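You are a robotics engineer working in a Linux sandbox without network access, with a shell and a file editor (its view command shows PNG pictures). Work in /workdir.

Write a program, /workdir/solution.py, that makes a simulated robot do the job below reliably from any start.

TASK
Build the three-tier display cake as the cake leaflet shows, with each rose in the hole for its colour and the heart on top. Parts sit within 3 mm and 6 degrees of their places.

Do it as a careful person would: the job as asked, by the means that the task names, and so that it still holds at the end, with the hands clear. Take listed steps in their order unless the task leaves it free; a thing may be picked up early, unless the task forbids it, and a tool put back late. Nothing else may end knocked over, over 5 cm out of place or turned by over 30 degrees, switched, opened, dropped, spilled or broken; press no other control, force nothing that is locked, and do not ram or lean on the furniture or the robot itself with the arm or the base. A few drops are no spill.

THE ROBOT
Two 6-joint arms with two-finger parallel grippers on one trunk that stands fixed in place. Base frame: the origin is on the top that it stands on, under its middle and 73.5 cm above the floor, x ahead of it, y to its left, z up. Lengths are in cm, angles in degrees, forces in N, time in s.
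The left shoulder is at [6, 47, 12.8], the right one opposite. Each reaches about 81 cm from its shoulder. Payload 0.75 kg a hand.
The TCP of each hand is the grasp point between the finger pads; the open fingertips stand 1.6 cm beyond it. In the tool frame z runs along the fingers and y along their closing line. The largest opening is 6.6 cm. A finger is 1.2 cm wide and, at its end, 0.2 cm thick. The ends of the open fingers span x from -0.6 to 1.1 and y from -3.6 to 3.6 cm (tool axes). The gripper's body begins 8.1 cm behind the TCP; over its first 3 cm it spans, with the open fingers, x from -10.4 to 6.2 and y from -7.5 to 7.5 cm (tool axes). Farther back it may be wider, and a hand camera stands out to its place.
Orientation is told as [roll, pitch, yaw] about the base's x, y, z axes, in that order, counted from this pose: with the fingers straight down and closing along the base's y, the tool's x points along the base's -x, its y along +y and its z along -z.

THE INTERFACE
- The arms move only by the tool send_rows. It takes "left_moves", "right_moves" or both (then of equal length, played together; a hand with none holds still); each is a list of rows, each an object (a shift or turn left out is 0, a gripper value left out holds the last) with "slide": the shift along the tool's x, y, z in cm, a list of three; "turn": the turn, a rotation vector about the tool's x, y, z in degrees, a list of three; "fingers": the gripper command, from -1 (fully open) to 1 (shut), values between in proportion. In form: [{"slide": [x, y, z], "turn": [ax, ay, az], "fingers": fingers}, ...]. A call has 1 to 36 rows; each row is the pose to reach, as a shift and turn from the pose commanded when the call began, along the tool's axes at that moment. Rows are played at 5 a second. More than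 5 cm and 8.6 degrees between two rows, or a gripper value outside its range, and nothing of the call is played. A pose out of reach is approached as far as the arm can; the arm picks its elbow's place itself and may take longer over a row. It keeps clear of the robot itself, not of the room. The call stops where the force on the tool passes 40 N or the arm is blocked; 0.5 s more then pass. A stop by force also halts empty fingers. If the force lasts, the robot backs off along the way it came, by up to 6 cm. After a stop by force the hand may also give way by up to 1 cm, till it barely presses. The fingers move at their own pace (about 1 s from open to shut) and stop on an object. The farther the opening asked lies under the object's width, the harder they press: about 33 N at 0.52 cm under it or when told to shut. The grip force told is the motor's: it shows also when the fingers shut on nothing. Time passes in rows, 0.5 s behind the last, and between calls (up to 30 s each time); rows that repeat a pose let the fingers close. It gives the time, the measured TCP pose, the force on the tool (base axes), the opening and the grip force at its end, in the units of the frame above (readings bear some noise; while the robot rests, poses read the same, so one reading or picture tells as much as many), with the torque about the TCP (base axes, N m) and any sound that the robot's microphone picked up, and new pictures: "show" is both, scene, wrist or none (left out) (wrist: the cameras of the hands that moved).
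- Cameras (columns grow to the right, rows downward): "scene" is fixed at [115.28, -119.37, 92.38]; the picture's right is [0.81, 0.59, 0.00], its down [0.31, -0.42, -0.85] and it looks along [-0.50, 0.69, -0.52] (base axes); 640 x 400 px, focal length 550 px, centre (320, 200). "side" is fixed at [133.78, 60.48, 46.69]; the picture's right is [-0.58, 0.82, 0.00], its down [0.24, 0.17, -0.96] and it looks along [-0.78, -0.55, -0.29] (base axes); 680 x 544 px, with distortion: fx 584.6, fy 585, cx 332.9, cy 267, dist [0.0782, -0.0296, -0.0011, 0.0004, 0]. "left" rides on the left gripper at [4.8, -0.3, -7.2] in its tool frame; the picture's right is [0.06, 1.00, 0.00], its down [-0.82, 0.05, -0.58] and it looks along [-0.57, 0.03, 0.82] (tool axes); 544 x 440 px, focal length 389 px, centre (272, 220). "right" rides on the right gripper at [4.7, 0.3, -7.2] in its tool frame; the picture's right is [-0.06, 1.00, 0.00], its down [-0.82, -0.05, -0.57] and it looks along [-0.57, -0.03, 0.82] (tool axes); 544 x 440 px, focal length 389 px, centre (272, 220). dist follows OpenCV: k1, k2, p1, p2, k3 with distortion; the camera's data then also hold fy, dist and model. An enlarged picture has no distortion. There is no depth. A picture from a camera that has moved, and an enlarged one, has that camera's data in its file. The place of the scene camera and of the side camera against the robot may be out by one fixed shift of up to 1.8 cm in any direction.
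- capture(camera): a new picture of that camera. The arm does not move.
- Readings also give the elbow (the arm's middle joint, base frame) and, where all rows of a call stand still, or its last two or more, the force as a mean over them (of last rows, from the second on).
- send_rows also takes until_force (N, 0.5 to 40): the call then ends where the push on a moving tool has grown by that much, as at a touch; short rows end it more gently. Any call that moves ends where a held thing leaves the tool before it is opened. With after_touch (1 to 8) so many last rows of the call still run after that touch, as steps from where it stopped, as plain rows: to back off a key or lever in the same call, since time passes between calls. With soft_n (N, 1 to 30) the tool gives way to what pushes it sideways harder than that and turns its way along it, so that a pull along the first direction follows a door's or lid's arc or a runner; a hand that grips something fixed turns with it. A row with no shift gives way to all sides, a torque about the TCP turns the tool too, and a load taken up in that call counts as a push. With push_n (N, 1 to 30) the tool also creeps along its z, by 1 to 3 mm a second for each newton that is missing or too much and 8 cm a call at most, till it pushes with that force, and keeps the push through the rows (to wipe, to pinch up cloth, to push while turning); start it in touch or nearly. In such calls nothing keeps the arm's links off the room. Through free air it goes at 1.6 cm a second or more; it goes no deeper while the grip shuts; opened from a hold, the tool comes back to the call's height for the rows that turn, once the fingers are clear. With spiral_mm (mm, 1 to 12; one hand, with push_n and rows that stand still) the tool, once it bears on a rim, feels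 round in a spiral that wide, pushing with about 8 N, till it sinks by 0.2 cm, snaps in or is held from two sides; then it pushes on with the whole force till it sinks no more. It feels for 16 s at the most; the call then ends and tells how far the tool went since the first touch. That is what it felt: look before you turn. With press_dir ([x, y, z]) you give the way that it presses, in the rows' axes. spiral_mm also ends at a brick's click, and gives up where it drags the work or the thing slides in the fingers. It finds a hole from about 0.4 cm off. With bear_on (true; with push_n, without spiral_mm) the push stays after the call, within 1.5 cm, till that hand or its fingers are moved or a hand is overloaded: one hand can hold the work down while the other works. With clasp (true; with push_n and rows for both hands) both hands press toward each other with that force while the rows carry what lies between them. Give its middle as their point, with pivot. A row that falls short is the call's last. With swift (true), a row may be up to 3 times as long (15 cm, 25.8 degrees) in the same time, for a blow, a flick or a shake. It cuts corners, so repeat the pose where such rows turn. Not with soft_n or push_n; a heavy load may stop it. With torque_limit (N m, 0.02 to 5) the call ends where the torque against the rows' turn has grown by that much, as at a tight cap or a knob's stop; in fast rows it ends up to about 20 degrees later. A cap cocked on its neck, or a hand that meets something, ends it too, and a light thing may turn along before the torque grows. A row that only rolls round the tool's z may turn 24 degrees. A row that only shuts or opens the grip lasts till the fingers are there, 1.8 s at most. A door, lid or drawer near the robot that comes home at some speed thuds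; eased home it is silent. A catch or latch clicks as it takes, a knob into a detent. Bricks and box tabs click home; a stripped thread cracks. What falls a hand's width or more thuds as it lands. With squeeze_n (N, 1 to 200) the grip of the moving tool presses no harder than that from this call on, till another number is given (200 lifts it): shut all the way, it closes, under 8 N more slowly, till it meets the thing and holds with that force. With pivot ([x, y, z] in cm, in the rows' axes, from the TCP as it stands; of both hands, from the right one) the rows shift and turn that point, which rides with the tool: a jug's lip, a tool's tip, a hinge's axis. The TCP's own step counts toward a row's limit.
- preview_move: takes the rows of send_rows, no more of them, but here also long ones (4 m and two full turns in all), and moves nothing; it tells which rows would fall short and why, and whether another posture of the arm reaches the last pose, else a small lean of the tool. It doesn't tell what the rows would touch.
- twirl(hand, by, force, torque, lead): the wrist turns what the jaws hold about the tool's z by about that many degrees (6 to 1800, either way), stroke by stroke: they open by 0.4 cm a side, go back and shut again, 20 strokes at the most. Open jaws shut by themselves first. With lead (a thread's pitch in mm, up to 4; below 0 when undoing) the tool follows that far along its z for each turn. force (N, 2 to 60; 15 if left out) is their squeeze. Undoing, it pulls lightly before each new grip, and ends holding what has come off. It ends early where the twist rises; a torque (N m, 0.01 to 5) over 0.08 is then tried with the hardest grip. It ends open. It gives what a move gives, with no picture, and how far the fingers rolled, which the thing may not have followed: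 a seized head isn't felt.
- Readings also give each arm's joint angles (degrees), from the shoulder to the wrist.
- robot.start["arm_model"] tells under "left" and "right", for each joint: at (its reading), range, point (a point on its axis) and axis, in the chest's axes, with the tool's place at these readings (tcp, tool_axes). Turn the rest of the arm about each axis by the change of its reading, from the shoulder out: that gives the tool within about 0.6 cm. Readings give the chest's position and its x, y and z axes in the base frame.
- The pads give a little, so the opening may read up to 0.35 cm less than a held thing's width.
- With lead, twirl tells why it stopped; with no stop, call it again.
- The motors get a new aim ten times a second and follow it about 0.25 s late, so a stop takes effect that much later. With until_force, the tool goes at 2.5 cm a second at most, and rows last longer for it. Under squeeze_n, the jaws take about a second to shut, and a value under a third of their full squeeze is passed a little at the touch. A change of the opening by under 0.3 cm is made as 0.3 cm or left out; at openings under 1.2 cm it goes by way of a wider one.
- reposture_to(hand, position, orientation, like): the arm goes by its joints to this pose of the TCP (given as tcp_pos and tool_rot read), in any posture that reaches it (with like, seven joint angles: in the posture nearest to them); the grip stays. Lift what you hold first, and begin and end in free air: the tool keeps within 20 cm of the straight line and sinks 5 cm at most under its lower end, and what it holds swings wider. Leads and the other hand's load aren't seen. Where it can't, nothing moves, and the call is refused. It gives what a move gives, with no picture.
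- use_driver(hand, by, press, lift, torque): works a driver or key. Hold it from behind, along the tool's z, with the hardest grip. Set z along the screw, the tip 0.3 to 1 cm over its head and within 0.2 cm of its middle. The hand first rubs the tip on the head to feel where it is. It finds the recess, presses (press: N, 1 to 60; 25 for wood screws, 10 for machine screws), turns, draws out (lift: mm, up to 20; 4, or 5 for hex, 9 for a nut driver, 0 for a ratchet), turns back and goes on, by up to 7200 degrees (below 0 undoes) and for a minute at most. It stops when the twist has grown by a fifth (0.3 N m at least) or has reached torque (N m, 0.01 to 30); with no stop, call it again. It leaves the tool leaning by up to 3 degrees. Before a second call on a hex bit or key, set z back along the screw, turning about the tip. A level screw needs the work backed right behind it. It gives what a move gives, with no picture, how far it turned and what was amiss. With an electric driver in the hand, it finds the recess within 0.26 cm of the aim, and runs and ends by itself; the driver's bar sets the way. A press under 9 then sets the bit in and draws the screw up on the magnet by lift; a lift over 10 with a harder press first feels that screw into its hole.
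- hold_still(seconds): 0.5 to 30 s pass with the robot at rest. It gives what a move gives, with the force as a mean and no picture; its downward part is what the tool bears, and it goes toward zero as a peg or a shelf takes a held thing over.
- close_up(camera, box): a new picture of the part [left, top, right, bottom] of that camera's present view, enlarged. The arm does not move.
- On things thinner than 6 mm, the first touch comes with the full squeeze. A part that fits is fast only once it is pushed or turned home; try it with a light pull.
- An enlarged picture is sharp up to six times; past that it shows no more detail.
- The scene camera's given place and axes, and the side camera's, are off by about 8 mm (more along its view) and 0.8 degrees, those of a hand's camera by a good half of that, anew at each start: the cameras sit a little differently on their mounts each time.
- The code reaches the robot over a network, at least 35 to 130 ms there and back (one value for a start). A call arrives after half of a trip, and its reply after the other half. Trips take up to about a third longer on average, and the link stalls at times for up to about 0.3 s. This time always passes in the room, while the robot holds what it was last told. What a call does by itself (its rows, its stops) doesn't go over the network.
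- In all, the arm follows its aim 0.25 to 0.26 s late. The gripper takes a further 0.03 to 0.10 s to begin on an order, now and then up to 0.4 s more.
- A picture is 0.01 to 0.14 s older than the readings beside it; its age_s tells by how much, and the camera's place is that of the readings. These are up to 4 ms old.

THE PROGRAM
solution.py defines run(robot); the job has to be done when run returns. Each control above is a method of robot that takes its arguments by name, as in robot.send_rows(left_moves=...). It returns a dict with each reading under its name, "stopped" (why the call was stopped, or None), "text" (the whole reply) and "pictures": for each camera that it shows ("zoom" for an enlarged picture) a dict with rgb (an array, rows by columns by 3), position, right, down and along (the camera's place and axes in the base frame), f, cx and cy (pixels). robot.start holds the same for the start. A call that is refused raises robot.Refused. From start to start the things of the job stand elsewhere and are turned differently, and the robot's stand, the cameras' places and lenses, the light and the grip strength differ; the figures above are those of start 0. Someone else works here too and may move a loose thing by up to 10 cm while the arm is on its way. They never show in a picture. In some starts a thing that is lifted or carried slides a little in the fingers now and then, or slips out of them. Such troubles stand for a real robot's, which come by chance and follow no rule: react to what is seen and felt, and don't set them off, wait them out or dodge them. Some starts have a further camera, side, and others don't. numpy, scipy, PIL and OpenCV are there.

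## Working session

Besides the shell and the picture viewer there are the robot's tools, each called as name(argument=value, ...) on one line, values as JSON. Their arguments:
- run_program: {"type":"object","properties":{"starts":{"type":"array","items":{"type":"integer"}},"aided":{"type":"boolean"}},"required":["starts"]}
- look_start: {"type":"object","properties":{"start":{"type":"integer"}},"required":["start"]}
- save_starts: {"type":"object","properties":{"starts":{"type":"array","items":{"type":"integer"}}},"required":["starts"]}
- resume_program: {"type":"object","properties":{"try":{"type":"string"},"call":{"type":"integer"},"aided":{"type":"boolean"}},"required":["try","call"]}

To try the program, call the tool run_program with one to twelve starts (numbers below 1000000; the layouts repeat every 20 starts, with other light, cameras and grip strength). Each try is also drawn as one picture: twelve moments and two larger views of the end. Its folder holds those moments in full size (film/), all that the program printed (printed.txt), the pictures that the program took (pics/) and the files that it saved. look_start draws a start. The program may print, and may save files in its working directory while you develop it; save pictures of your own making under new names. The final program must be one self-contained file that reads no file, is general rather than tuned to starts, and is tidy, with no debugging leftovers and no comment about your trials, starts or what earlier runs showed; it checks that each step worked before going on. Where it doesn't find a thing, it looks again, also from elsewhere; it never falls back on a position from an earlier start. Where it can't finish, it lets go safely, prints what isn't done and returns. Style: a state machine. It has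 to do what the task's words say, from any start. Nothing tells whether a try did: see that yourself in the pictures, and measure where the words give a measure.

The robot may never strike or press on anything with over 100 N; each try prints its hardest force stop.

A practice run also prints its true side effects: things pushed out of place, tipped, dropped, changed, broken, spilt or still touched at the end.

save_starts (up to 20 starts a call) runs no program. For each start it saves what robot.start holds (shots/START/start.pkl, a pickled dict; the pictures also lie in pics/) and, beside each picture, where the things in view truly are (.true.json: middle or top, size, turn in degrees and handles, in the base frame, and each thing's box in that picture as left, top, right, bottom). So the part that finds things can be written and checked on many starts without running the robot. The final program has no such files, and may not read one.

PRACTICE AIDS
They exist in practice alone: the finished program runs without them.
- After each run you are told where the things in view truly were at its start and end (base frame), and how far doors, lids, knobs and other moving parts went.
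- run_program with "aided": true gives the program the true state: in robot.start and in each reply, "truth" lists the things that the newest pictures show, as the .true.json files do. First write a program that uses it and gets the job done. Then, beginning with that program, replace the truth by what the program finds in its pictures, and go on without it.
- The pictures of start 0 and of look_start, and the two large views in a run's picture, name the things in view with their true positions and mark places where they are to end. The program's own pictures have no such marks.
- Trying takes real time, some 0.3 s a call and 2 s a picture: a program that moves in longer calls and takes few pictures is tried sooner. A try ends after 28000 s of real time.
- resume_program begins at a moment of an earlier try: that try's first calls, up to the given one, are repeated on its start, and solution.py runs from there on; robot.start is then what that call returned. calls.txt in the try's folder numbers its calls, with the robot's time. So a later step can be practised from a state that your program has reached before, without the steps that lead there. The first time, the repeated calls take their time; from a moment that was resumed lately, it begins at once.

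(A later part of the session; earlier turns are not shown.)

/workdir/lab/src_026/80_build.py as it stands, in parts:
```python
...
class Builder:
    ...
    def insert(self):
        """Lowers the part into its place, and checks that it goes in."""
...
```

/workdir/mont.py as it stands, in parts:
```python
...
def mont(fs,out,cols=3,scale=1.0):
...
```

View /workdir/runs/030_start349/film.png

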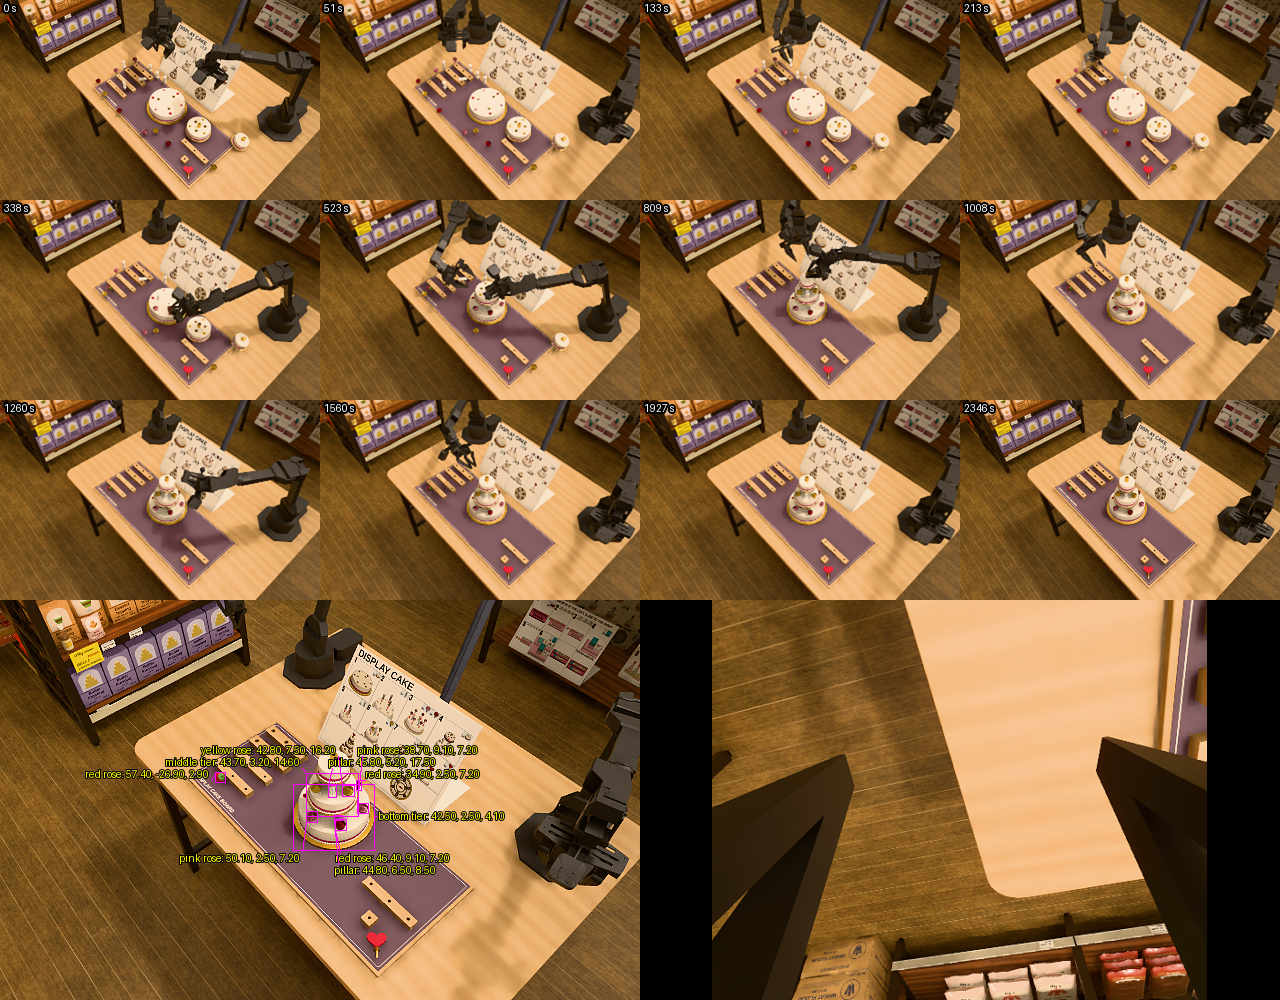

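```bash
cd /workdir && head -5 runs/030_start349/calls.txt | cut -c1-250; grep -n "squeeze" runs/030_start349/calls.txt | cut -c1-110; ls runs/030_start349/pics | head -8; ls lab | tr '\n' ' '
```

```text
1 1.6 s reposture_to
2 4.3 s send_rows
3 4.4 s capture
4 6.5 s send_rows
5 6.6 s capture
000_left.json
000_left.png
000_right.json
000_right.png
000_scene.json
000_scene.png
000_side.json
000_side.png
at.py c2.py calls.py chk.py d1.py data.py e1.py e2.py e3.py e4.py ed.py em3.pkl em3.py ends.py err.pkl f1.py f2.py f3.py final_truth.py fing.pkl fing.py fit_run.py fits fix1.py fix2.py g1.pkl g1.py g2.py g3.pkl g3.py g4.py glob_fit.py grips.py h1.py h2.py h3.py h4.py h5.py h6.py h7.py h8.py h9.py hard.pkl kit.json kit.py kit_new.json kit_template.txt l0.py l1.py l2.py label.py lib.py m1.py miss.py mv.py mvd.py n1.py p1.py p2.py p3.py p4.py p5.py pack.py replay.py runs.py see.py slips.py solution_026.py src_026 t1.py t2.py t3.py t_far.py t_mount.py tr.sh train.py wk.py 
```

```bash
cd /workdir && cat src/60_arm.py src/65_scene.py
```

```text
# ---------------------------------------------------------------------------------------------- the arms

FRICTION_LAG = np.array([0.30, 0.62, 0.40, 0.15, 0.17, 0.30])  # how far each joint trails its aim when it moves
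LEAST_STEP = np.array([0.3, 0.4, 0.35, 0.3, 0.3, 0.4])  # a joint that breaks loose jumps about so far
LANDING_SPREAD = np.array([0.12, 0.17, 0.15, 0.12, 0.12, 0.15])
MOST_SAG = np.array([0.6, 1.0, 1.0, 0.8, 0.8, 0.8])  # how far an aim may be corrected; more would lean on something
SAG_LEARNING = np.array([0.5, 0.55, 0.35, 0.2, 0.4, 0.2])  # the share of a miss that is likely to come again
JOINT_SETS = np.array(list(itertools.product((False, True), repeat=6)))[1:]


class Interrupted(Exception):
    """A move ended early, or what was to be done can't go on as planned."""


class Arm:
    """One arm.  `q` are the joints as read, `aim` the joints as commanded, `hand` is where the tool truly is."""

    def __init__(self, robot, side):
        self.robot, self.side, self.shoulder = robot, side, SHOULDERS[side]
        self.signs = np.array([-1, 1, 1, -1, 1, -1] if side == "left" else [1] * 6)  # of the joints' readings
        self.calibration, self.correction = Calibration(self.shoulder), np.eye(4)
        self.hand, self.held = Thing(np.eye(4)), None
        self.note(robot.start)
        self.mount = inverse(links(self.shoulder, self.q)[2]) @ camera_pose(robot.start["pictures"][side])
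        self.extra_sag, self.opening_asked = np.zeros(6), FULL_OPENING
        self.aim, self.aim_known = self.q - self.sag(self.q), False

    def note(self, reply):
        rot = Rotation.from_euler("xyz", reply[self.side + "_tool_rot"], degrees=True).as_matrix() @ FINGERS_DOWN
        self.q = joints_for(self.shoulder, pose(reply[self.side + "_tcp_pos"], rot))
        self.is_twisted = np.abs(np.delete(reply[self.side + "_joint angles"], 2) * self.signs - self.q).max() > 6
        self.opening = reply[self.side + "_gripper_width"]
        self.hand.at = self.tool_at(self.q)
        return reply

    def believe(self, hand):
        """Takes the hand's present pose and doubt as given, also for the poses near it."""
        self.correction = hand.at @ inverse(self.calibration.links(self.q)[2])
        self.hand.at, self.hand.doubt = hand.at, hand.doubt

    def picture(self):
        return self.robot.capture(camera=self.side)["pictures"][self.side]

    def is_shut(self):
        return self.opening < 0.15

    def is_laden(self):
        return self.held is not None and self.held.kind in TIER_TOP

    def tool_at(self, q):
        return self.correction @ self.calibration.links(q)[2]

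    def joints_for(self, tool):
        return self.calibration.joints_for(inverse(self.correction) @ tool)

    def nearest_joints(self, tool, least_bend=13):
        """The joints for a pose of the tool, or for the nearest one that the arm can take."""
        return np.clip(self.calibration.joints_for(inverse(self.correction) @ tool, least_bend), JOINT_LOW - 2, JOINT_HIGH + 1)

    def reaches(self, tool):
        return length(self.tool_at(self.nearest_joints(tool))[:3, 3] - tool[:3, 3]) < 0.2

    def balls(self, q, opening):
        """Balls that cover the hand (without its fingers) and the forearm at sets of joints."""
        elbow, wrist, tool = self.calibration.links(q)
        along = wrist[..., None, :] + (elbow - wrist)[..., None, :] * np.linspace(0.15, 1, 7)[:, None]
        forearm = np.concatenate([along, np.full(along.shape[:-1] + (1,), 3.8)], -1)
        return np.concatenate([moved_balls(tool, palm_balls(opening)), forearm], -2)

    def fingers(self):
        """The kinds of the two fingers and their poses in the tool's axes."""
        return [(kind, pose([0, side * self.opening / 2, 0])) for kind, side in (("finger+", 1), ("finger-", -1))]

    def bodies(self):
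        """The arm as it stands now."""
        upper_arm = np.linspace([*self.shoulder, 5], [*self.calibration.links(self.q)[0], 5], 6)
        return [Cloud(np.vstack([self.balls(self.q, self.opening), upper_arm]))] + [
            Body(kind, self.hand.at @ at) for kind, at in self.fingers()]

    def gaps(self, q, bodies, enough):
        """The least gap of the arm, and of what it holds, to the bodies at each set of joints."""
        tools, opening = self.tool_at(q), max(self.opening, self.opening_asked)
        balls = [self.balls(q, opening), moved_balls(tools, finger_balls(opening)[::3])]
        if self.held:
            balls.append(moved_balls(tools @ self.held.offset, body_balls(self.held.kind)))
        return clearance(np.concatenate(balls, -2), [body for body in bodies if body is not self.held], enough)

    def sag(self, q):
        """How far the joints give under the weight of the arm and its load."""
        upper, fore = np.sin(np.radians([q[1] + ELBOW_BEND, q[1] + q[2]]))
        out, sideways, _ = spin(2, -q[0]) @ links(self.shoulder, q)[2][:3, 2]
        return np.array([0, 0.6 + upper - 0.2 * out, 0.55 + 0.3 * out, -0.55 * sideways * fore, 0.05, 0]) + self.extra_sag

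    def guess_aim(self, reply):
        """A stop changes the pose that rows are counted from, for both arms."""
        self.note(reply)
        self.aim, self.aim_known = self.q - self.sag(self.q), False

    def take_known_aim(self, q):
        """Goes to a posture by the joints, which also tells what pose later rows are counted from."""
        tool = links(self.shoulder, q)[2]
        orientation = Rotation.from_matrix(tool[:3, :3] @ FINGERS_DOWN).as_euler("xyz", degrees=True)
        like = np.insert(q * self.signs, 2, 0)
        self.note(self.robot.reposture_to(hand=self.side, position=tool[:3, 3].tolist(), orientation=orientation.tolist(),
                                          like=like.tolist()))
        self.aim, self.aim_known, self.extra_sag = q, True, np.zeros(6)

    def send(self, aims, pace=1.0, rest=1, **options):
        """Plays joint aims as rows; a pace under 1 makes the rows shorter."""
        rows = []
        for start, end in zip([self.aim] + list(aims), aims):
            tools = links(self.shoulder, np.linspace(start, end, 9))[2]
            way = length(np.diff(tools[:, :3, 3], axis=0)).max() * 8 / 4.2
            swing = length(steps_between(tools[:-1], tools[1:])[:, 3:]).max() * 8 / 8.0
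            count = int(max(way, swing, np.abs(end - start).max() / 12) / pace) + 1
            rows += list(np.linspace(start, end, count + 1)[1:])
        rows += [rows[-1]] * rest
        while rows:
            now, rows = rows[:22], rows[22:]
            steps = inverse(links(self.shoulder, self.aim)[2]) @ links(self.shoulder, now)[2]
            fingers = float(np.clip(1 - 2 * self.opening_asked / FULL_OPENING, -1, 1))
            moves = [{"slide": s[:3, 3].tolist(), "turn": turn_of(s[:3, :3]).tolist(), "fingers": fingers} for s in steps]
            reply = self.note(self.robot.send_rows(**{self.side + "_moves": moves}, **options))
            self.aim = now[-1]
            if reply["stopped"] or self.is_twisted:
                self.aim_known = False
                raise Interrupted(f"the {self.side} arm: {reply['stopped'] or 'it has taken another posture'}")

    def follow(self, path, pace=1.0, in_touch=False):
        """Moves through joint angles, aiming ahead for weight and friction, and learns from where it lands."""
        aims = []
        self.extra_sag *= 1 - min(np.abs(path[-1] - self.q).max() / 60, 0.5)
        for start, end in zip([self.q] + list(path), path):
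            moving = np.clip((end - start) / 0.15, -1, 1)
            aims += [q - self.sag(q) + FRICTION_LAG * moving for q in (start, end)]
        self.send(aims, pace)
        if not in_touch:
            self.extra_sag = np.clip(self.extra_sag + SAG_LEARNING * np.abs(moving) * (self.q - end), -MOST_SAG, MOST_SAG)

    def slide(self, shift, pace=0.5, in_touch=False):
        """Moves the tool straight, without turning it."""
        tools = [raised(self.hand.at, shift * share) for share in np.linspace(0, 1, int(length(shift) / 2.5) + 2)[1:]]
        self.follow(self.nearest_joints(np.array(tools)), pace, in_touch)

    def fine_step(self, goal, point, tolerance):
        """Joints that bring a point of the tool nearest to its goal when as few joints as needed break loose.

        The tolerance is a covariance of the step.  It also returns the present error in units of the tolerance.
        """
        wanted = self.nearest_joints(goal) - self.q
        tools = self.tool_at(self.q + wanted / 2 + np.vstack([np.zeros(6), 0.01 * np.eye(6)])) @ pose(point)
        rates = np.linalg.solve(np.linalg.cholesky(tolerance), steps_between(tools[[0] * 6], tools[1:]).T / 0.01)
        error, options = rates @ wanted, []
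        for chosen in JOINT_SETS:
            step = np.linalg.solve((rates * chosen).T @ (rates * chosen) + 0.3 * np.eye(6), (rates * chosen).T @ error + 0.3 * wanted)
            step = np.sign(step) * np.maximum(np.abs(step), LEAST_STEP) * chosen
            options.append((((error - rates @ step) ** 2).sum() + ((rates * chosen * LANDING_SPREAD) ** 2).sum(), step))
        return self.q + min(options, key=lambda option: option[0])[1], length(error)

    def settle(self, goal, point, tolerance, tries=10):
        """Corrects the tool's pose till it is within the tolerance; returns the error left, in units of it."""
        miss = np.zeros(3)
        for attempt in range(tries + 1):
            q, error = self.fine_step(goal, point, tolerance)
            if error < 1 + 0.1 * attempt or attempt == tries:
                return error
            before, miss = miss, apply(self.tool_at(self.nearest_joints(goal)), point) - apply(self.hand.at, point)
            if attempt > 2 and before @ miss > 0.8 ** 2:
                raise Interrupted(f"something holds the {self.side} hand up")
            self.follow([q], 0.3)

    def press(self, goal, point, tolerance, tries):
        """Like settle, where the tool may touch something: it only insists on the height, and not for long."""
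        sag = self.extra_sag.copy()
        for _ in range(tries):
            self.follow([self.fine_step(goal, point, tolerance)[0]], 0.15)
            if (apply(self.hand.at, point) - apply(goal, point))[2] < 0.25:
                break
        self.extra_sag = sag

    def set_fingers(self, opening, **options):
        self.opening_asked = min(opening, FULL_OPENING)
        self.send([self.aim], rest=6, **options)

# ---------------------------------------------------------------------------------------------- the scene

KIT = {"bottom": 1, "middle": 1, "top": 1, **SMALL_PARTS}
USUAL_BOARD, USUAL_LEAFLET = pose([45, 0, 0]), pose([29, 0, 0])
NAMES = {kind: kind for kind in SHAPES} | {tier: tier + " tier" for tier in TIER_TOP} | {rose: rose + " rose" for rose in ROSES}
WHOLE_TABLE = [(48, -27, 2), (48, 0, 2), (48, 27, 2)]


def flat_spread(shift, angle):
    """The doubt of something that lies flat on the table."""
    return spread([shift, shift, 0.001], [0.001, 0.001, angle])


def fit_mount(mount, views):
    """The camera's pose in the tool's axes, from its views of the fingers, which are given in those axes."""
    camera = Thing(mount)
    for reaches in ((40, 28, 18, 10), (8, 5, 3)):
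        start, camera.at, camera.doubt = camera.at, mount, spread(0.4, 0.5)
        for view, fingers in views:
            view.bearer, view.offset = camera, np.eye(4)
            adjust([view], fingers, [camera], reaches, start=[start])
            start = camera.at
    return camera.at


def presence(body, views, others):
    """How much of a body the views show where it should be, and how much of it they show to be something else."""
    points, labels = probes_of(body.kind)
    shown = absent = 0
    for view in views:
        if view.may_show(body) and (weight := view.detail(body)):
            sight = ((apply(inverse(body.at), view.eye) - body.shape.middle) @ SIGHT_LINES.T).argmax()
            chances = view.chances_in_sight(apply(body.at, points[sight, :INNER_PROBES]), set(others) - {body})
            own = (chances[:, body.labels].sum(1) + chances[np.arange(INNER_PROBES), labels[sight]]).mean() / 2
            shown, absent = shown + weight * own, absent + weight * ((chances.sum(1) - chances[:, FINGER]).mean() - own)
    return shown, absent


def hole_shows(part, views, others):
    """Whether the views show the hole bare in which a part should sit."""
    points = apply(part.seat.at, 0.25 * heading(np.arange(0, 360, 60)) + SUNK[part.kind] * UP)
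    label = RINGS[part.kind][1] if part.kind in RINGS else BORE
    return sum(view.detail(part) * view.chances_in_sight(points, set(others) - {part})[:, label].mean() for view in views) > 0.6


def turn_by_feet(tier, views, others):
    """The turn about its axis that puts a tier's feet where the views show feet; 0 unless that is clear."""
    angles = np.arange(0, 360, 5)
    ring = apply(tier.at, three(length(tier.shape.drums[-1, :2]), 180)[0] @ np.swapaxes(spin(2, angles), 1, 2) + 0.3 * UP)
    votes = np.zeros(len(angles))
    for view in views:
        toward = unit((view.eye - tier.middle) * [1, 1, 0])
        front = spin(2, np.array([-40, -15, 15, 40])) @ toward * 0.9
        points = (ring[:, None] + front).reshape(-1, 3)
        pixels = view.project(points)
        far, label, _ = cast_all([other for other in others if view.may_show(other)] + view.screens(), view.eye, view.rays(pixels))
        seen = view.shows(points) & ((far > length(points - view.eye)) | (label == FOOT))
        votes += (seen * (view.chances_at(pixels[None])[0][:, [FOOT, PLATE, KNOB]] @ [1, 0.7, 0.7] - 0.25)).reshape(len(angles), -1).mean(1)
    votes = votes.reshape(3, -1).sum(0)
    return angles[votes.argmax()] if votes.max() > max(votes[0], 0) + 0.25 else 0


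class Scene:
    """What is known of the things on the table, and the looking that keeps it true."""

    def __init__(self, robot, arms):
        self.robot, self.arms = robot, arms
        self.camera = View(robot.start["pictures"]["scene"])
        self.board = Body("board", USUAL_BOARD)
        self.bodies, self.strayed, self.lost_at = [self.board], [], []

    def of_kind(self, *kinds):
        return [body for body in self.bodies if body.kind in kinds]

    def missing(self):
        return [kind for kind, count in KIT.items() for _ in range(count - len(self.of_kind(kind)))]

    def zoom(self, point, half):
        """The scene camera's enlarged view of what lies within about `half` of a point."""
        camera, point = self.camera, np.asarray(point, float)
        reach = np.clip(half * camera.f / length(point - camera.eye) / camera.size[1], 1 / 12, 0.45) * camera.size
        centre = np.clip(camera.project(point), reach, camera.size - reach)
        box = np.round(np.r_[centre - reach, centre + reach]).astype(int).tolist()
        view = View(self.robot.close_up(camera="scene", box=box)["pictures"]["zoom"], camera)
        view.obstacles = [body for arm in self.arms for body in arm.bodies()]
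        return view

    def hand_view(self, arm):
        view = View(arm.picture(), arm.hand, arm.mount)
        view.riders = [(kind, inverse(arm.mount) @ at) for kind, at in arm.fingers()]
        view.obstacles = [body for other in self.arms if other is not arm for body in other.bodies()]
        view.arm, view.q, view.is_sure = arm, arm.q, len(arm.calibration.sightings) > 3
        return view

    def find_board(self):
        """Finds the board, the leaflet and the scene camera's true pose; tells whether it did."""
        view, told, trials = self.zoom(USUAL_BOARD[:3, 3], 42), self.camera.at, []
        view.ride_on(None)
        for shift in itertools.product((0, -2.5, 2.5), (0, -2.5, 2.5), (0,)):
            board = Body("board", raised(USUAL_BOARD, shift), flat_spread(2.5, 0.001))
            view.at, view.doubt = told, spread(1.5, 0.8)
            outlines = adjust([view], [board], [view, board], (12, 8, 5, 3), start=[rough_camera(view, [board])])
            trials.append((agreement(outlines), len(trials), view.at, board.at))
            if trials[-1][0] > 0.5:
                break
        fit, _, view.at, self.board.at = max(trials)
        self.camera.at, self.camera.doubt, self.board.doubt = view.at, spread(0.5, 0.3), flat_spread(0.1, 0.1)
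        self.find_leaflet(view)
        return fit > 0.2

    def find_leaflet(self, view):
        leaflet = Body("leaflet", USUAL_LEAFLET, flat_spread(6, 8))
        adjust([view], [leaflet], [leaflet], (50, 35, 24, 16, 10, 6, 4), self.bodies)
        self.bodies = [body for body in self.bodies if body.kind != "leaflet"] + [leaflet]

    def loosen(self, body, slack=1.0):
        """Allows for what may have happened to a body since it was last seen."""
        if body.is_held():
            hand = body.bearer.at
            axes = lever(body.middle - apply(hand, PAD)) @ np.kron(np.eye(2), hand[:3, :3])
            body.doubt = axes @ spread([0.15 * slack, 0.05, 0.15 * slack], np.array([2, 4, 2]) * slack) @ axes.T
        elif body.seat:
            body.doubt = spread(0.02 * slack, 0.2 * slack)
        elif body.kind in ("bottom", "leaflet", "board"):
            body.doubt = body.doubt + flat_spread(0.06 * slack, 0.4 * slack)
        else:
            body.doubt = body.doubt + spread(0.06 * slack, 1.5 * slack)

    def other_poses(self, body, views):
        """Poses that a body may have instead of the one it is thought to have."""
        if body.is_held():
            hand = body.bearer.at
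            return [nudged(body.at, np.r_[0, 0, 0, angle * hand[:3, 1]], apply(hand, PAD)) for angle in (-70, -45, -20, 20, 45, 70)]
        if body.kind not in SMALL_PARTS:
            return [body.at @ pose(rot=spin(2, angle)) for angle in (-40, -20, 20, 40, 60)]
        poses = Search(views, set(self.bodies) - {body}).likely_poses(body.kind, body.middle + [[-3.5], [3.5]])
        return poses + [body.at @ pose(7.6 * UP, spin(0, 180))] * (body.kind == "pillar")

    def hovering(self, body):
        """How far a loose small part clearly hovers over all that could bear it, or (below 0) is sunk into something."""
        if body.bearer or body.kind not in SMALL_PARTS:
            return 0
        corners = apply(body.at, body.shape.corners)
        room = min(other.distance(corners, 3).min() for other in self.bodies + [Table] if other is not body)
        may_be_in_hole = angle_between(body.axis, UP) < 20 and corners[:, 2].min() > BOARD_TOP - 0.2
        return room - np.clip(room, -np.inf if may_be_in_hole else -0.12, 0.3)

    def ground(self, body):
        """Moves a body that hovers or is sunk toward where it would be borne, as far as its doubt allows."""
        body.at = nudged(body.at, -self.hovering(body) * body.doubt[2] / (body.doubt[2, 2] + 0.003), body.middle)

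    def refit(self, body, views, poses=None):
        """Fits a body afresh with all that it bears, from several poses.  It stays unless one is clearly better."""
        group = [other for other in self.bodies if body in other.chain()]

        def merit():
            shown, absent = presence(body, views, self.bodies)
            return self.fit_of(group, views)[0] + 0.5 * (shown - absent) / (shown + absent + 0.3) - min(abs(self.hovering(body)), 0.3)

        poses = [body.at] + self.other_poses(body, views) if poses is None else poses
        trials = [(max(merit() + 0.15, 0.4), -1, body.at, body.doubt)]
        self.loosen(body, 4 if body.is_held() else 15)
        doubt = body.doubt
        for at in poses:
            body.at, body.doubt = at, doubt
            adjust(views, group, [body], (22, 14, 9, 6, 4), self.bodies)
            self.ground(body)
            trials.append((merit(), len(trials), body.at, body.doubt))
        body.at, body.doubt = max(trials)[2:]

    def fit_of(self, bodies, views, outlines=None):
        """The share of some bodies' outlines that lies on edges, and how many points of them the views show well."""
        outlines = outlines or [outline.seek(4) for outline in outlines_of(views, bodies, self.bodies)]
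        weighed = [(outline, outline.view.detail(outline.body)) for outline in outlines if outline.body in bodies]
        count = sum(weight * len(outline.own) for outline, weight in weighed)
        return sum(weight * outline.matched().sum() for outline, weight in weighed) / (count + 5), count

    def is_amiss(self, body, views, outlines=None, beyond_doubt=False):
        """Whether the views speak against a body being where it is thought to be."""
        shown, absent = presence(body, views, self.bodies) if body.kind in KIT else (1, 0)
        fit, count = self.fit_of([body], views, outlines)
        if beyond_doubt:
            return absent > max(0.35, 4 * shown) or (body.kind in TIER_TOP and count > 20 * body.radius and fit < 0.12)
        return absent > max(0.3, shown) or (count > 12 * body.radius and fit < 0.2)

    def lose(self, body):
        """Forgets a body and all that it bears.  The cake itself is kept, to be found again as a whole."""
        print(f"The {NAMES[body.kind]} has to be found anew.")
        self.lost_at.append(body.middle)
        for arm in self.arms:
            arm.held = None if arm.held is body else arm.held
        if body.kind == "bottom":
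            self.strayed = [other for other in self.bodies if body in other.chain()]
        self.bodies = [other for other in self.bodies if body not in other.chain()]

    def look(self, arms, point=None, half=7, in_touch=False):
        """Takes pictures from the hands, and of a point with the scene camera, and brings what they show up to date."""
        for arm in arms:
            arm.believe(arm.calibration.hand(arm.q))
            if arm.held and arm.is_shut():
                self.lose(arm.held)
            if in_touch or arm.is_laden():
                arm.hand.doubt = arm.hand.doubt + spread(0.12, 0.35)
        views = [self.hand_view(arm) for arm in arms] + ([] if point is None else [self.zoom(point, half)])
        shown = [body for body in self.bodies if any(view.may_show(body) for view in views)]
        movable = [body for body in shown if body is not self.board and not (body.seat and body.kind in SMALL_PARTS)]
        for body in movable:
            self.loosen(body)
        self.camera.doubt = self.camera.doubt + spread(0.005, 0.005)
        lookers = [arm.hand for arm in arms] + [self.camera]
        before = [(item, item.offset, item.doubt) for item in lookers + movable]
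        starts = [self.rough_hand(view, shown) for view in views[:len(arms)]]
        outlines = adjust(views, shown, lookers + movable, (12, 7, 4, 3), start=starts)
        if amiss := [body for body in movable if self.is_amiss(body, views, outlines)]:
            for item, offset, doubt in before:
                item.offset, item.doubt = offset, doubt
            sound = [body for body in shown if not set(amiss) & set(body.chain())]
            outlines = adjust(views, sound, lookers + [body for body in movable if body in sound], (12, 7, 4, 3), shown, starts)
        for part in shown:
            if part.seat and part.kind in SMALL_PARTS and hole_shows(part, views, shown):
                part.leave_seat()
                amiss.append(part)
        for body in sorted(amiss, key=lambda body: -body.radius):
            if body.kind == "leaflet":
                self.find_leaflet(self.zoom(USUAL_BOARD[:3, 3], 42))
            elif body in self.bodies and self.is_amiss(body, views):
                self.refit(body, views)
                if not body.is_held() and self.is_amiss(body, views, beyond_doubt=True):
                    self.lose(body)
        for body in movable:
            self.ground(body)
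        for tier in set(self.of_kind("top")) & set(shown):
            if not tier.seat and (angle := turn_by_feet(tier, views, self.bodies)):
                tier.at, tier.doubt = tier.at @ pose(rot=spin(2, wrap(angle, 120))), spread(0.1, [1, 1, 5])
                adjust(views, [tier], [tier], (6, 4, 3), shown)
        for arm, view, (_, at, doubt) in zip(arms, views, before):
            view.fit = agreement([outline for outline in outlines if outline.view is view])
            if view.fit < 0.25:
                arm.hand.at, arm.hand.doubt = at, doubt
            elif not in_touch and not arm.is_laden():
                arm.calibration.learn(arm.q, arm.hand.at, np.linalg.inv(arm.hand.doubt) - np.linalg.inv(doubt))
            arm.believe(arm.hand)
            view.ride_on(None)
        return views

    @staticmethod
    def rough_hand(view, bodies):
        """Where a hand's fit is to begin: where it is thought to be, unless that is very doubtful."""
        hand = view.bearer
        to_eye = lever(view.eye - hand.middle)
        view.doubt = to_eye @ hand.doubt @ to_eye.T
        if np.trace(view.doubt[:3, :3]) < 0.1 and np.trace(view.doubt[3:, 3:]) < 0.8:
            return hand.at
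        return rough_camera(view, bodies) @ inverse(view.offset)

    def search(self, views, kinds):
        """Looks through views for missing things of some kinds.  It returns spots where those still missing may be."""
        for view in views:
            if view.arm:
                view.at = view.arm.calibration.links(view.q)[2] @ view.arm.mount
        large = [body for body in self.of_kind("leaflet", *TIER_TOP) if not body.bearer]
        for body in large:
            self.loosen(body, 3)
        adjust(views, self.bodies, [self.camera] + large, (8, 5, 3))
        search = Search(views, self.bodies)
        for kind in kinds:
            while kind in self.missing() and (body := search.find(kind)):
                if kind == "bottom" and self.strayed:
                    self.bodies, cake, self.strayed = self.bodies + self.strayed, self.strayed[0], []
                    cake.at = body.at
                    self.refit(cake, views, body.at @ pose(rot=spin(2, np.arange(0, 360, 60))))
                    search = Search(views, self.bodies)
                else:
                    self.bodies.append(body)
        return search.hints
```

```bash
cd /workdir && awk '$2>790 && $2<960' runs/030_start349/calls.txt | awk '{printf "%s:%s:%s ", $1,$2,substr($4,1,4)}' | fold -w 220; echo; ls runs/030_start349/pics | sed -n 5,20p | tr '\n' ' '; cat runs/030_start349/pics/$(ls runs/030_start349/pics | grep json | sed -n 100p) | head -c 600; echo; sed -n 1,30p lab/replay.py; cat mont.py | head -30
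```

```text
573:790.9:send 574:792.9:send 575:793.0:capt 576:793.1:clos 577:798.4:send 578:799.9:send 579:803.3:send 580:803.4:capt 581:803.4:capt 582:803.5:clos 583:809.3:send 584:810.7:send 585:811.8:send 586:813.0:send 587:814.1:
send 588:814.2:capt 589:814.2:capt 590:814.3:clos 591:816.4:send 592:817.6:send 593:817.6:capt 594:817.7:capt 595:817.7:clos 596:820.1:send 597:820.1:capt 598:820.2:capt 599:820.3:clos 600:822.5:send 601:823.7:send 602:8
23.7:capt 603:823.8:capt 604:823.8:clos 605:830.6:send 606:830.7:capt 607:830.8:capt 608:830.8:clos 609:833.2:send 610:834.4:send 611:835.5:send 612:836.7:send 613:837.8:send 614:837.9:capt 615:838.0:capt 616:838.0:clos 
617:840.4:send 618:840.5:capt 619:840.5:capt 620:840.6:clos 621:843.9:send 622:846.3:send 623:846.4:capt 624:846.5:capt 625:846.5:clos 626:847.8:clos 627:852.3:send 628:854.9:send 629:855.0:capt 630:857.1:send 631:857.1:
capt 632:861.1:send 633:865.1:send 634:865.1:capt 635:866.9:send 636:867.0:capt 637:873.1:clos 638:874.3:clos 639:874.9:clos 640:880.9:send 641:883.0:send 642:883.1:capt 643:885.6:send 644:885.6:capt 645:887.6:send 646:8
87.7:capt 647:889.8:send 648:889.9:capt 649:892.3:send 650:892.3:capt 651:894.4:send 652:894.5:capt 653:898.6:send 654:901.2:send 655:901.3:capt 656:903.6:send 657:903.7:capt 658:905.6:send 659:905.7:capt 660:908.3:send 
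661:908.3:capt 662:911.2:send 663:911.3:capt 664:913.5:send 665:913.5:capt 666:920.7:clos 667:926.4:send 668:930.0:send 669:930.0:capt 670:933.1:send 671:933.1:capt 672:937.1:send 673:940.7:send 674:940.7:capt 675:943.2:
send 676:943.2:capt 677:948.3:clos 678:949.5:clos 679:950.0:clos 680:956.7:send 
000_scene.json 000_scene.png 000_side.json 000_side.png 003_left.json 003_left.png 006_left.json 006_left.png 008_left.json 008_left.png 013_right.json 013_right.png 015_right.json 015_right.png 018_right.json 018_right.png {"position": [41.9, -10.47, 13.08], "right": [-0.9229, 0.3816, 0.0527], "down": [0.0783, 0.0518, 0.9956], "along": [0.3772, 0.9228, -0.0777], "f": 388.6, "cx": 272.0, "cy": 220.0, "age_s": 0.053}
"""replays prepare + first survey of runs with the present code: replay.py run ..."""
from l2 import *
import time,io,contextlib
class Replay:
    Refused=KeyError
    def __init__(s,run):
        s.run=run; s.L=pickle.load(open(run+'/log.pkl','rb')); s.F=files(run); s.pics=[d for d in s.L if d['n']>0 and d['pictures']]; s.i=0
        s.start=dict(s.L[0],pictures={c:dict(p,rgb=np.zeros((400,640,3) if c=='scene' else (440,544,3),np.uint8)) for c,p in s.L[0]['pictures'].items()})
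    def peek(s): return s.pics[s.i]
    def capture(s,**k):
        d=s.pics[s.i]; s.i+=1; (c,p),=d['pictures'].items(); return dict(d,pictures={c:dict(p,rgb=cv2.imread(s.F[d['n']])[...,::-1].copy())})
    close_up=capture
def prepared(run):
    R=Replay(run); b=S.Builder(R)
    def note():
        for a in b.arms: a.note([d for d in R.L if d['n']<=R.peek()['n'] and 'left_tcp_pos' in d][-1])
    for arm in b.arms:
        V=[]
        for _ in range(3): note(); V.append((S.View(arm.picture()),[S.Body(k,at) for k,at in arm.fingers()]))
        arm.mount=S.fit_mount(arm.mount,V[::-1])
    note(); b.scene.find_board(); return R,b,note
def survey(run):
    R,b,note=prepared(run); sc=b.scene; K=pickle.load(open(run+'/looks.pkl','rb')); last=next(k['n'] for k in K+[dict(n=1e9,tag='')] if k['tag']!='survey' or any(x[0]=='pillar' for x in k['bodies'])); V=[]
    for p in S.WHOLE_TABLE: note(); V+=sc.look([],p,17)
    sc.search(V,('bottom','middle'))
    while R.i<len(R.pics) and R.peek()['n']<last:
        note(); n=R.peek()['n']; v,=sc.look([b.arms['right' in R.peek()['pictures']]]); v.n=n; V+=[v]*int(v.fit>.25)
    sc.hints=sc.search(V,S.KIT); return R,b,V
def judge(R,b):
    T=[d['truth'] for d in R.L[:25] if d.get('truth')]; T=max(T,key=len); sc=b.scene; bot=sc.of_kind('bottom')[0]; G=centre(bot)-T[0]['centre']; G[2]=0; out=[]; errs=[]
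import sys
from PIL import Image, ImageDraw
def mont(fs,out,cols=3,scale=1.0):
    ims=[Image.open(f).convert('RGB') for f in fs]
    w=int(max(i.width for i in ims)*scale); h=int(max(i.height for i in ims)*scale)
    W=Image.new('RGB',(w*min(cols,len(ims)),h*((len(ims)+cols-1)//cols)))
    for i,(im,f) in enumerate(zip(ims,fs)):
        if scale!=1: im=im.resize((int(im.width*scale),int(im.height*scale)),Image.LANCZOS)
        ImageDraw.Draw(im).text((3,3),f.split('/')[-1],fill=(0,255,255))
        W.paste(im,((i%cols)*w,(i//cols)*h))
    W.save(out)
if __name__=='__main__':
    mont(sys.argv[4:],sys.argv[1],int(sys.argv[2]),float(sys.argv[3]))
```

```bash
cd /workdir && P=runs/030_start349/pics; python3 mont.py v/a.png 3 0.8 $P/607_*.png $P/615_*.png $P/619_*.png $P/624_*.png $P/606_*.png $P/614_*.png $P/618_*.png $P/623_*.png $P/616_*.png $P/620_*.png $P/625_*.png $P/626_*.png
```

```text
Traceback (most recent call last):
  File "/workdir/mont.py", line 13, in <module>
    mont(sys.argv[4:],sys.argv[1],int(sys.argv[2]),float(sys.argv[3]))
    ~~~~^^^^^^^^^^^^^^^^^^^^^^^^^^^^^^^^^^^^^^^^^^^^^^^^^^^^^^^^^^^^^^
  File "/workdir/mont.py", line 4, in mont
    ims=[Image.open(f).convert('RGB') for f in fs]
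         ~~~~~~~~~~^^^
FileNotFoundError: [Errno 2] No such file or directory: 'runs/030_start349/pics/619_*.png'
```

View /workdir/v/a.png

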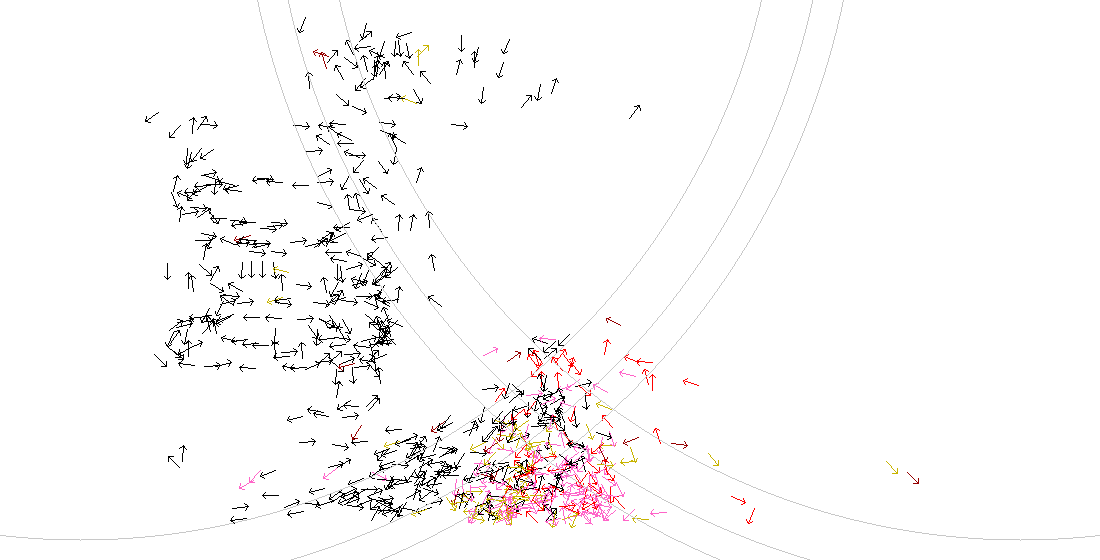

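```bash
cd /workdir && cat > lab/bycall.py <<'E'
"""bycall.py run cols scale call call ... -> v/a.png"""
import sys,glob,os
sys.path.insert(0,'/workdir')
from mont import mont
def table(run):
    calls=[l.split() for l in open(run+'/calls.txt')]
    pic=[int(c[0]) for c in calls if c[3] in('capture','close_up')]
    fs=sorted([f for f in glob.glob(run+'/pics/*.png') if not os.path.basename(f).startswith('000')],key=lambda f:int(os.path.basename(f).split('_')[0]))
    assert len(pic)==len(fs),(len(pic),len(fs))
    return dict(zip(pic,fs))
if __name__=='__main__':
    T=table(sys.argv[1]); ns=[int(x) for x in sys.argv[4:]]
    print({n:os.path.basename(T[n]) for n in ns})
    mont([T[n] for n in ns],'/workdir/v/a.png',int(sys.argv[2]),float(sys.argv[3]))
E
python3 lab/bycall.py runs/030_start349 4 0.7 607 615 619 624 606 614 618 623 608 616 620 625
```

```text
{607: '655_right.png', 615: '663_right.png', 619: '667_right.png', 624: '672_right.png', 606: '654_left.png', 614: '662_left.png', 618: '666_left.png', 623: '671_left.png', 608: '656_zoom.png', 616: '664_zoom.png', 620: '668_zoom.png', 625: '673_zoom.png'}
```

View /workdir/v/a.png

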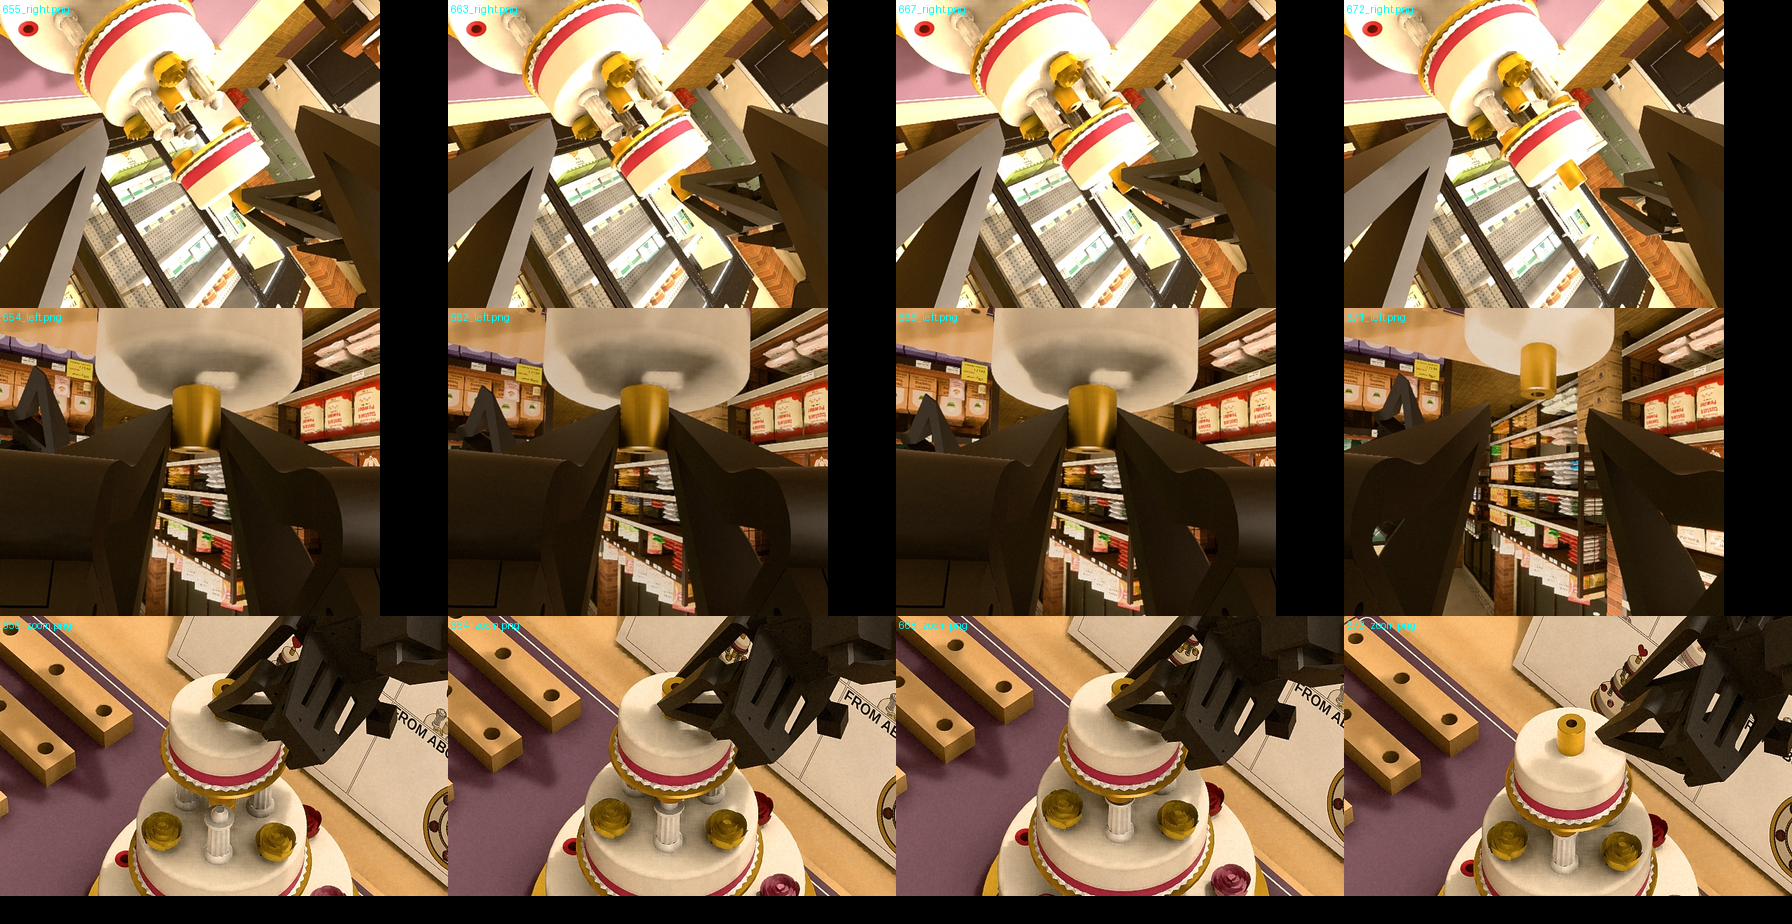

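```bash
cd /workdir && python3 lab/bycall.py runs/030_start349 3 0.9 582 590 595 599 604 608 616 620 625 && cp v/a.png v/b.png && python3 lab/bycall.py runs/030_start349 3 1 581 589 594 598 603 607 615 619 624
```

```text
{582: '629_zoom.png', 590: '638_zoom.png', 595: '643_zoom.png', 599: '647_zoom.png', 604: '652_zoom.png', 608: '656_zoom.png', 616: '664_zoom.png', 620: '668_zoom.png', 625: '673_zoom.png'}
{581: '628_right.png', 589: '637_right.png', 594: '642_right.png', 598: '646_right.png', 603: '651_right.png', 607: '655_right.png', 615: '663_right.png', 619: '667_right.png', 624: '672_right.png'}
```

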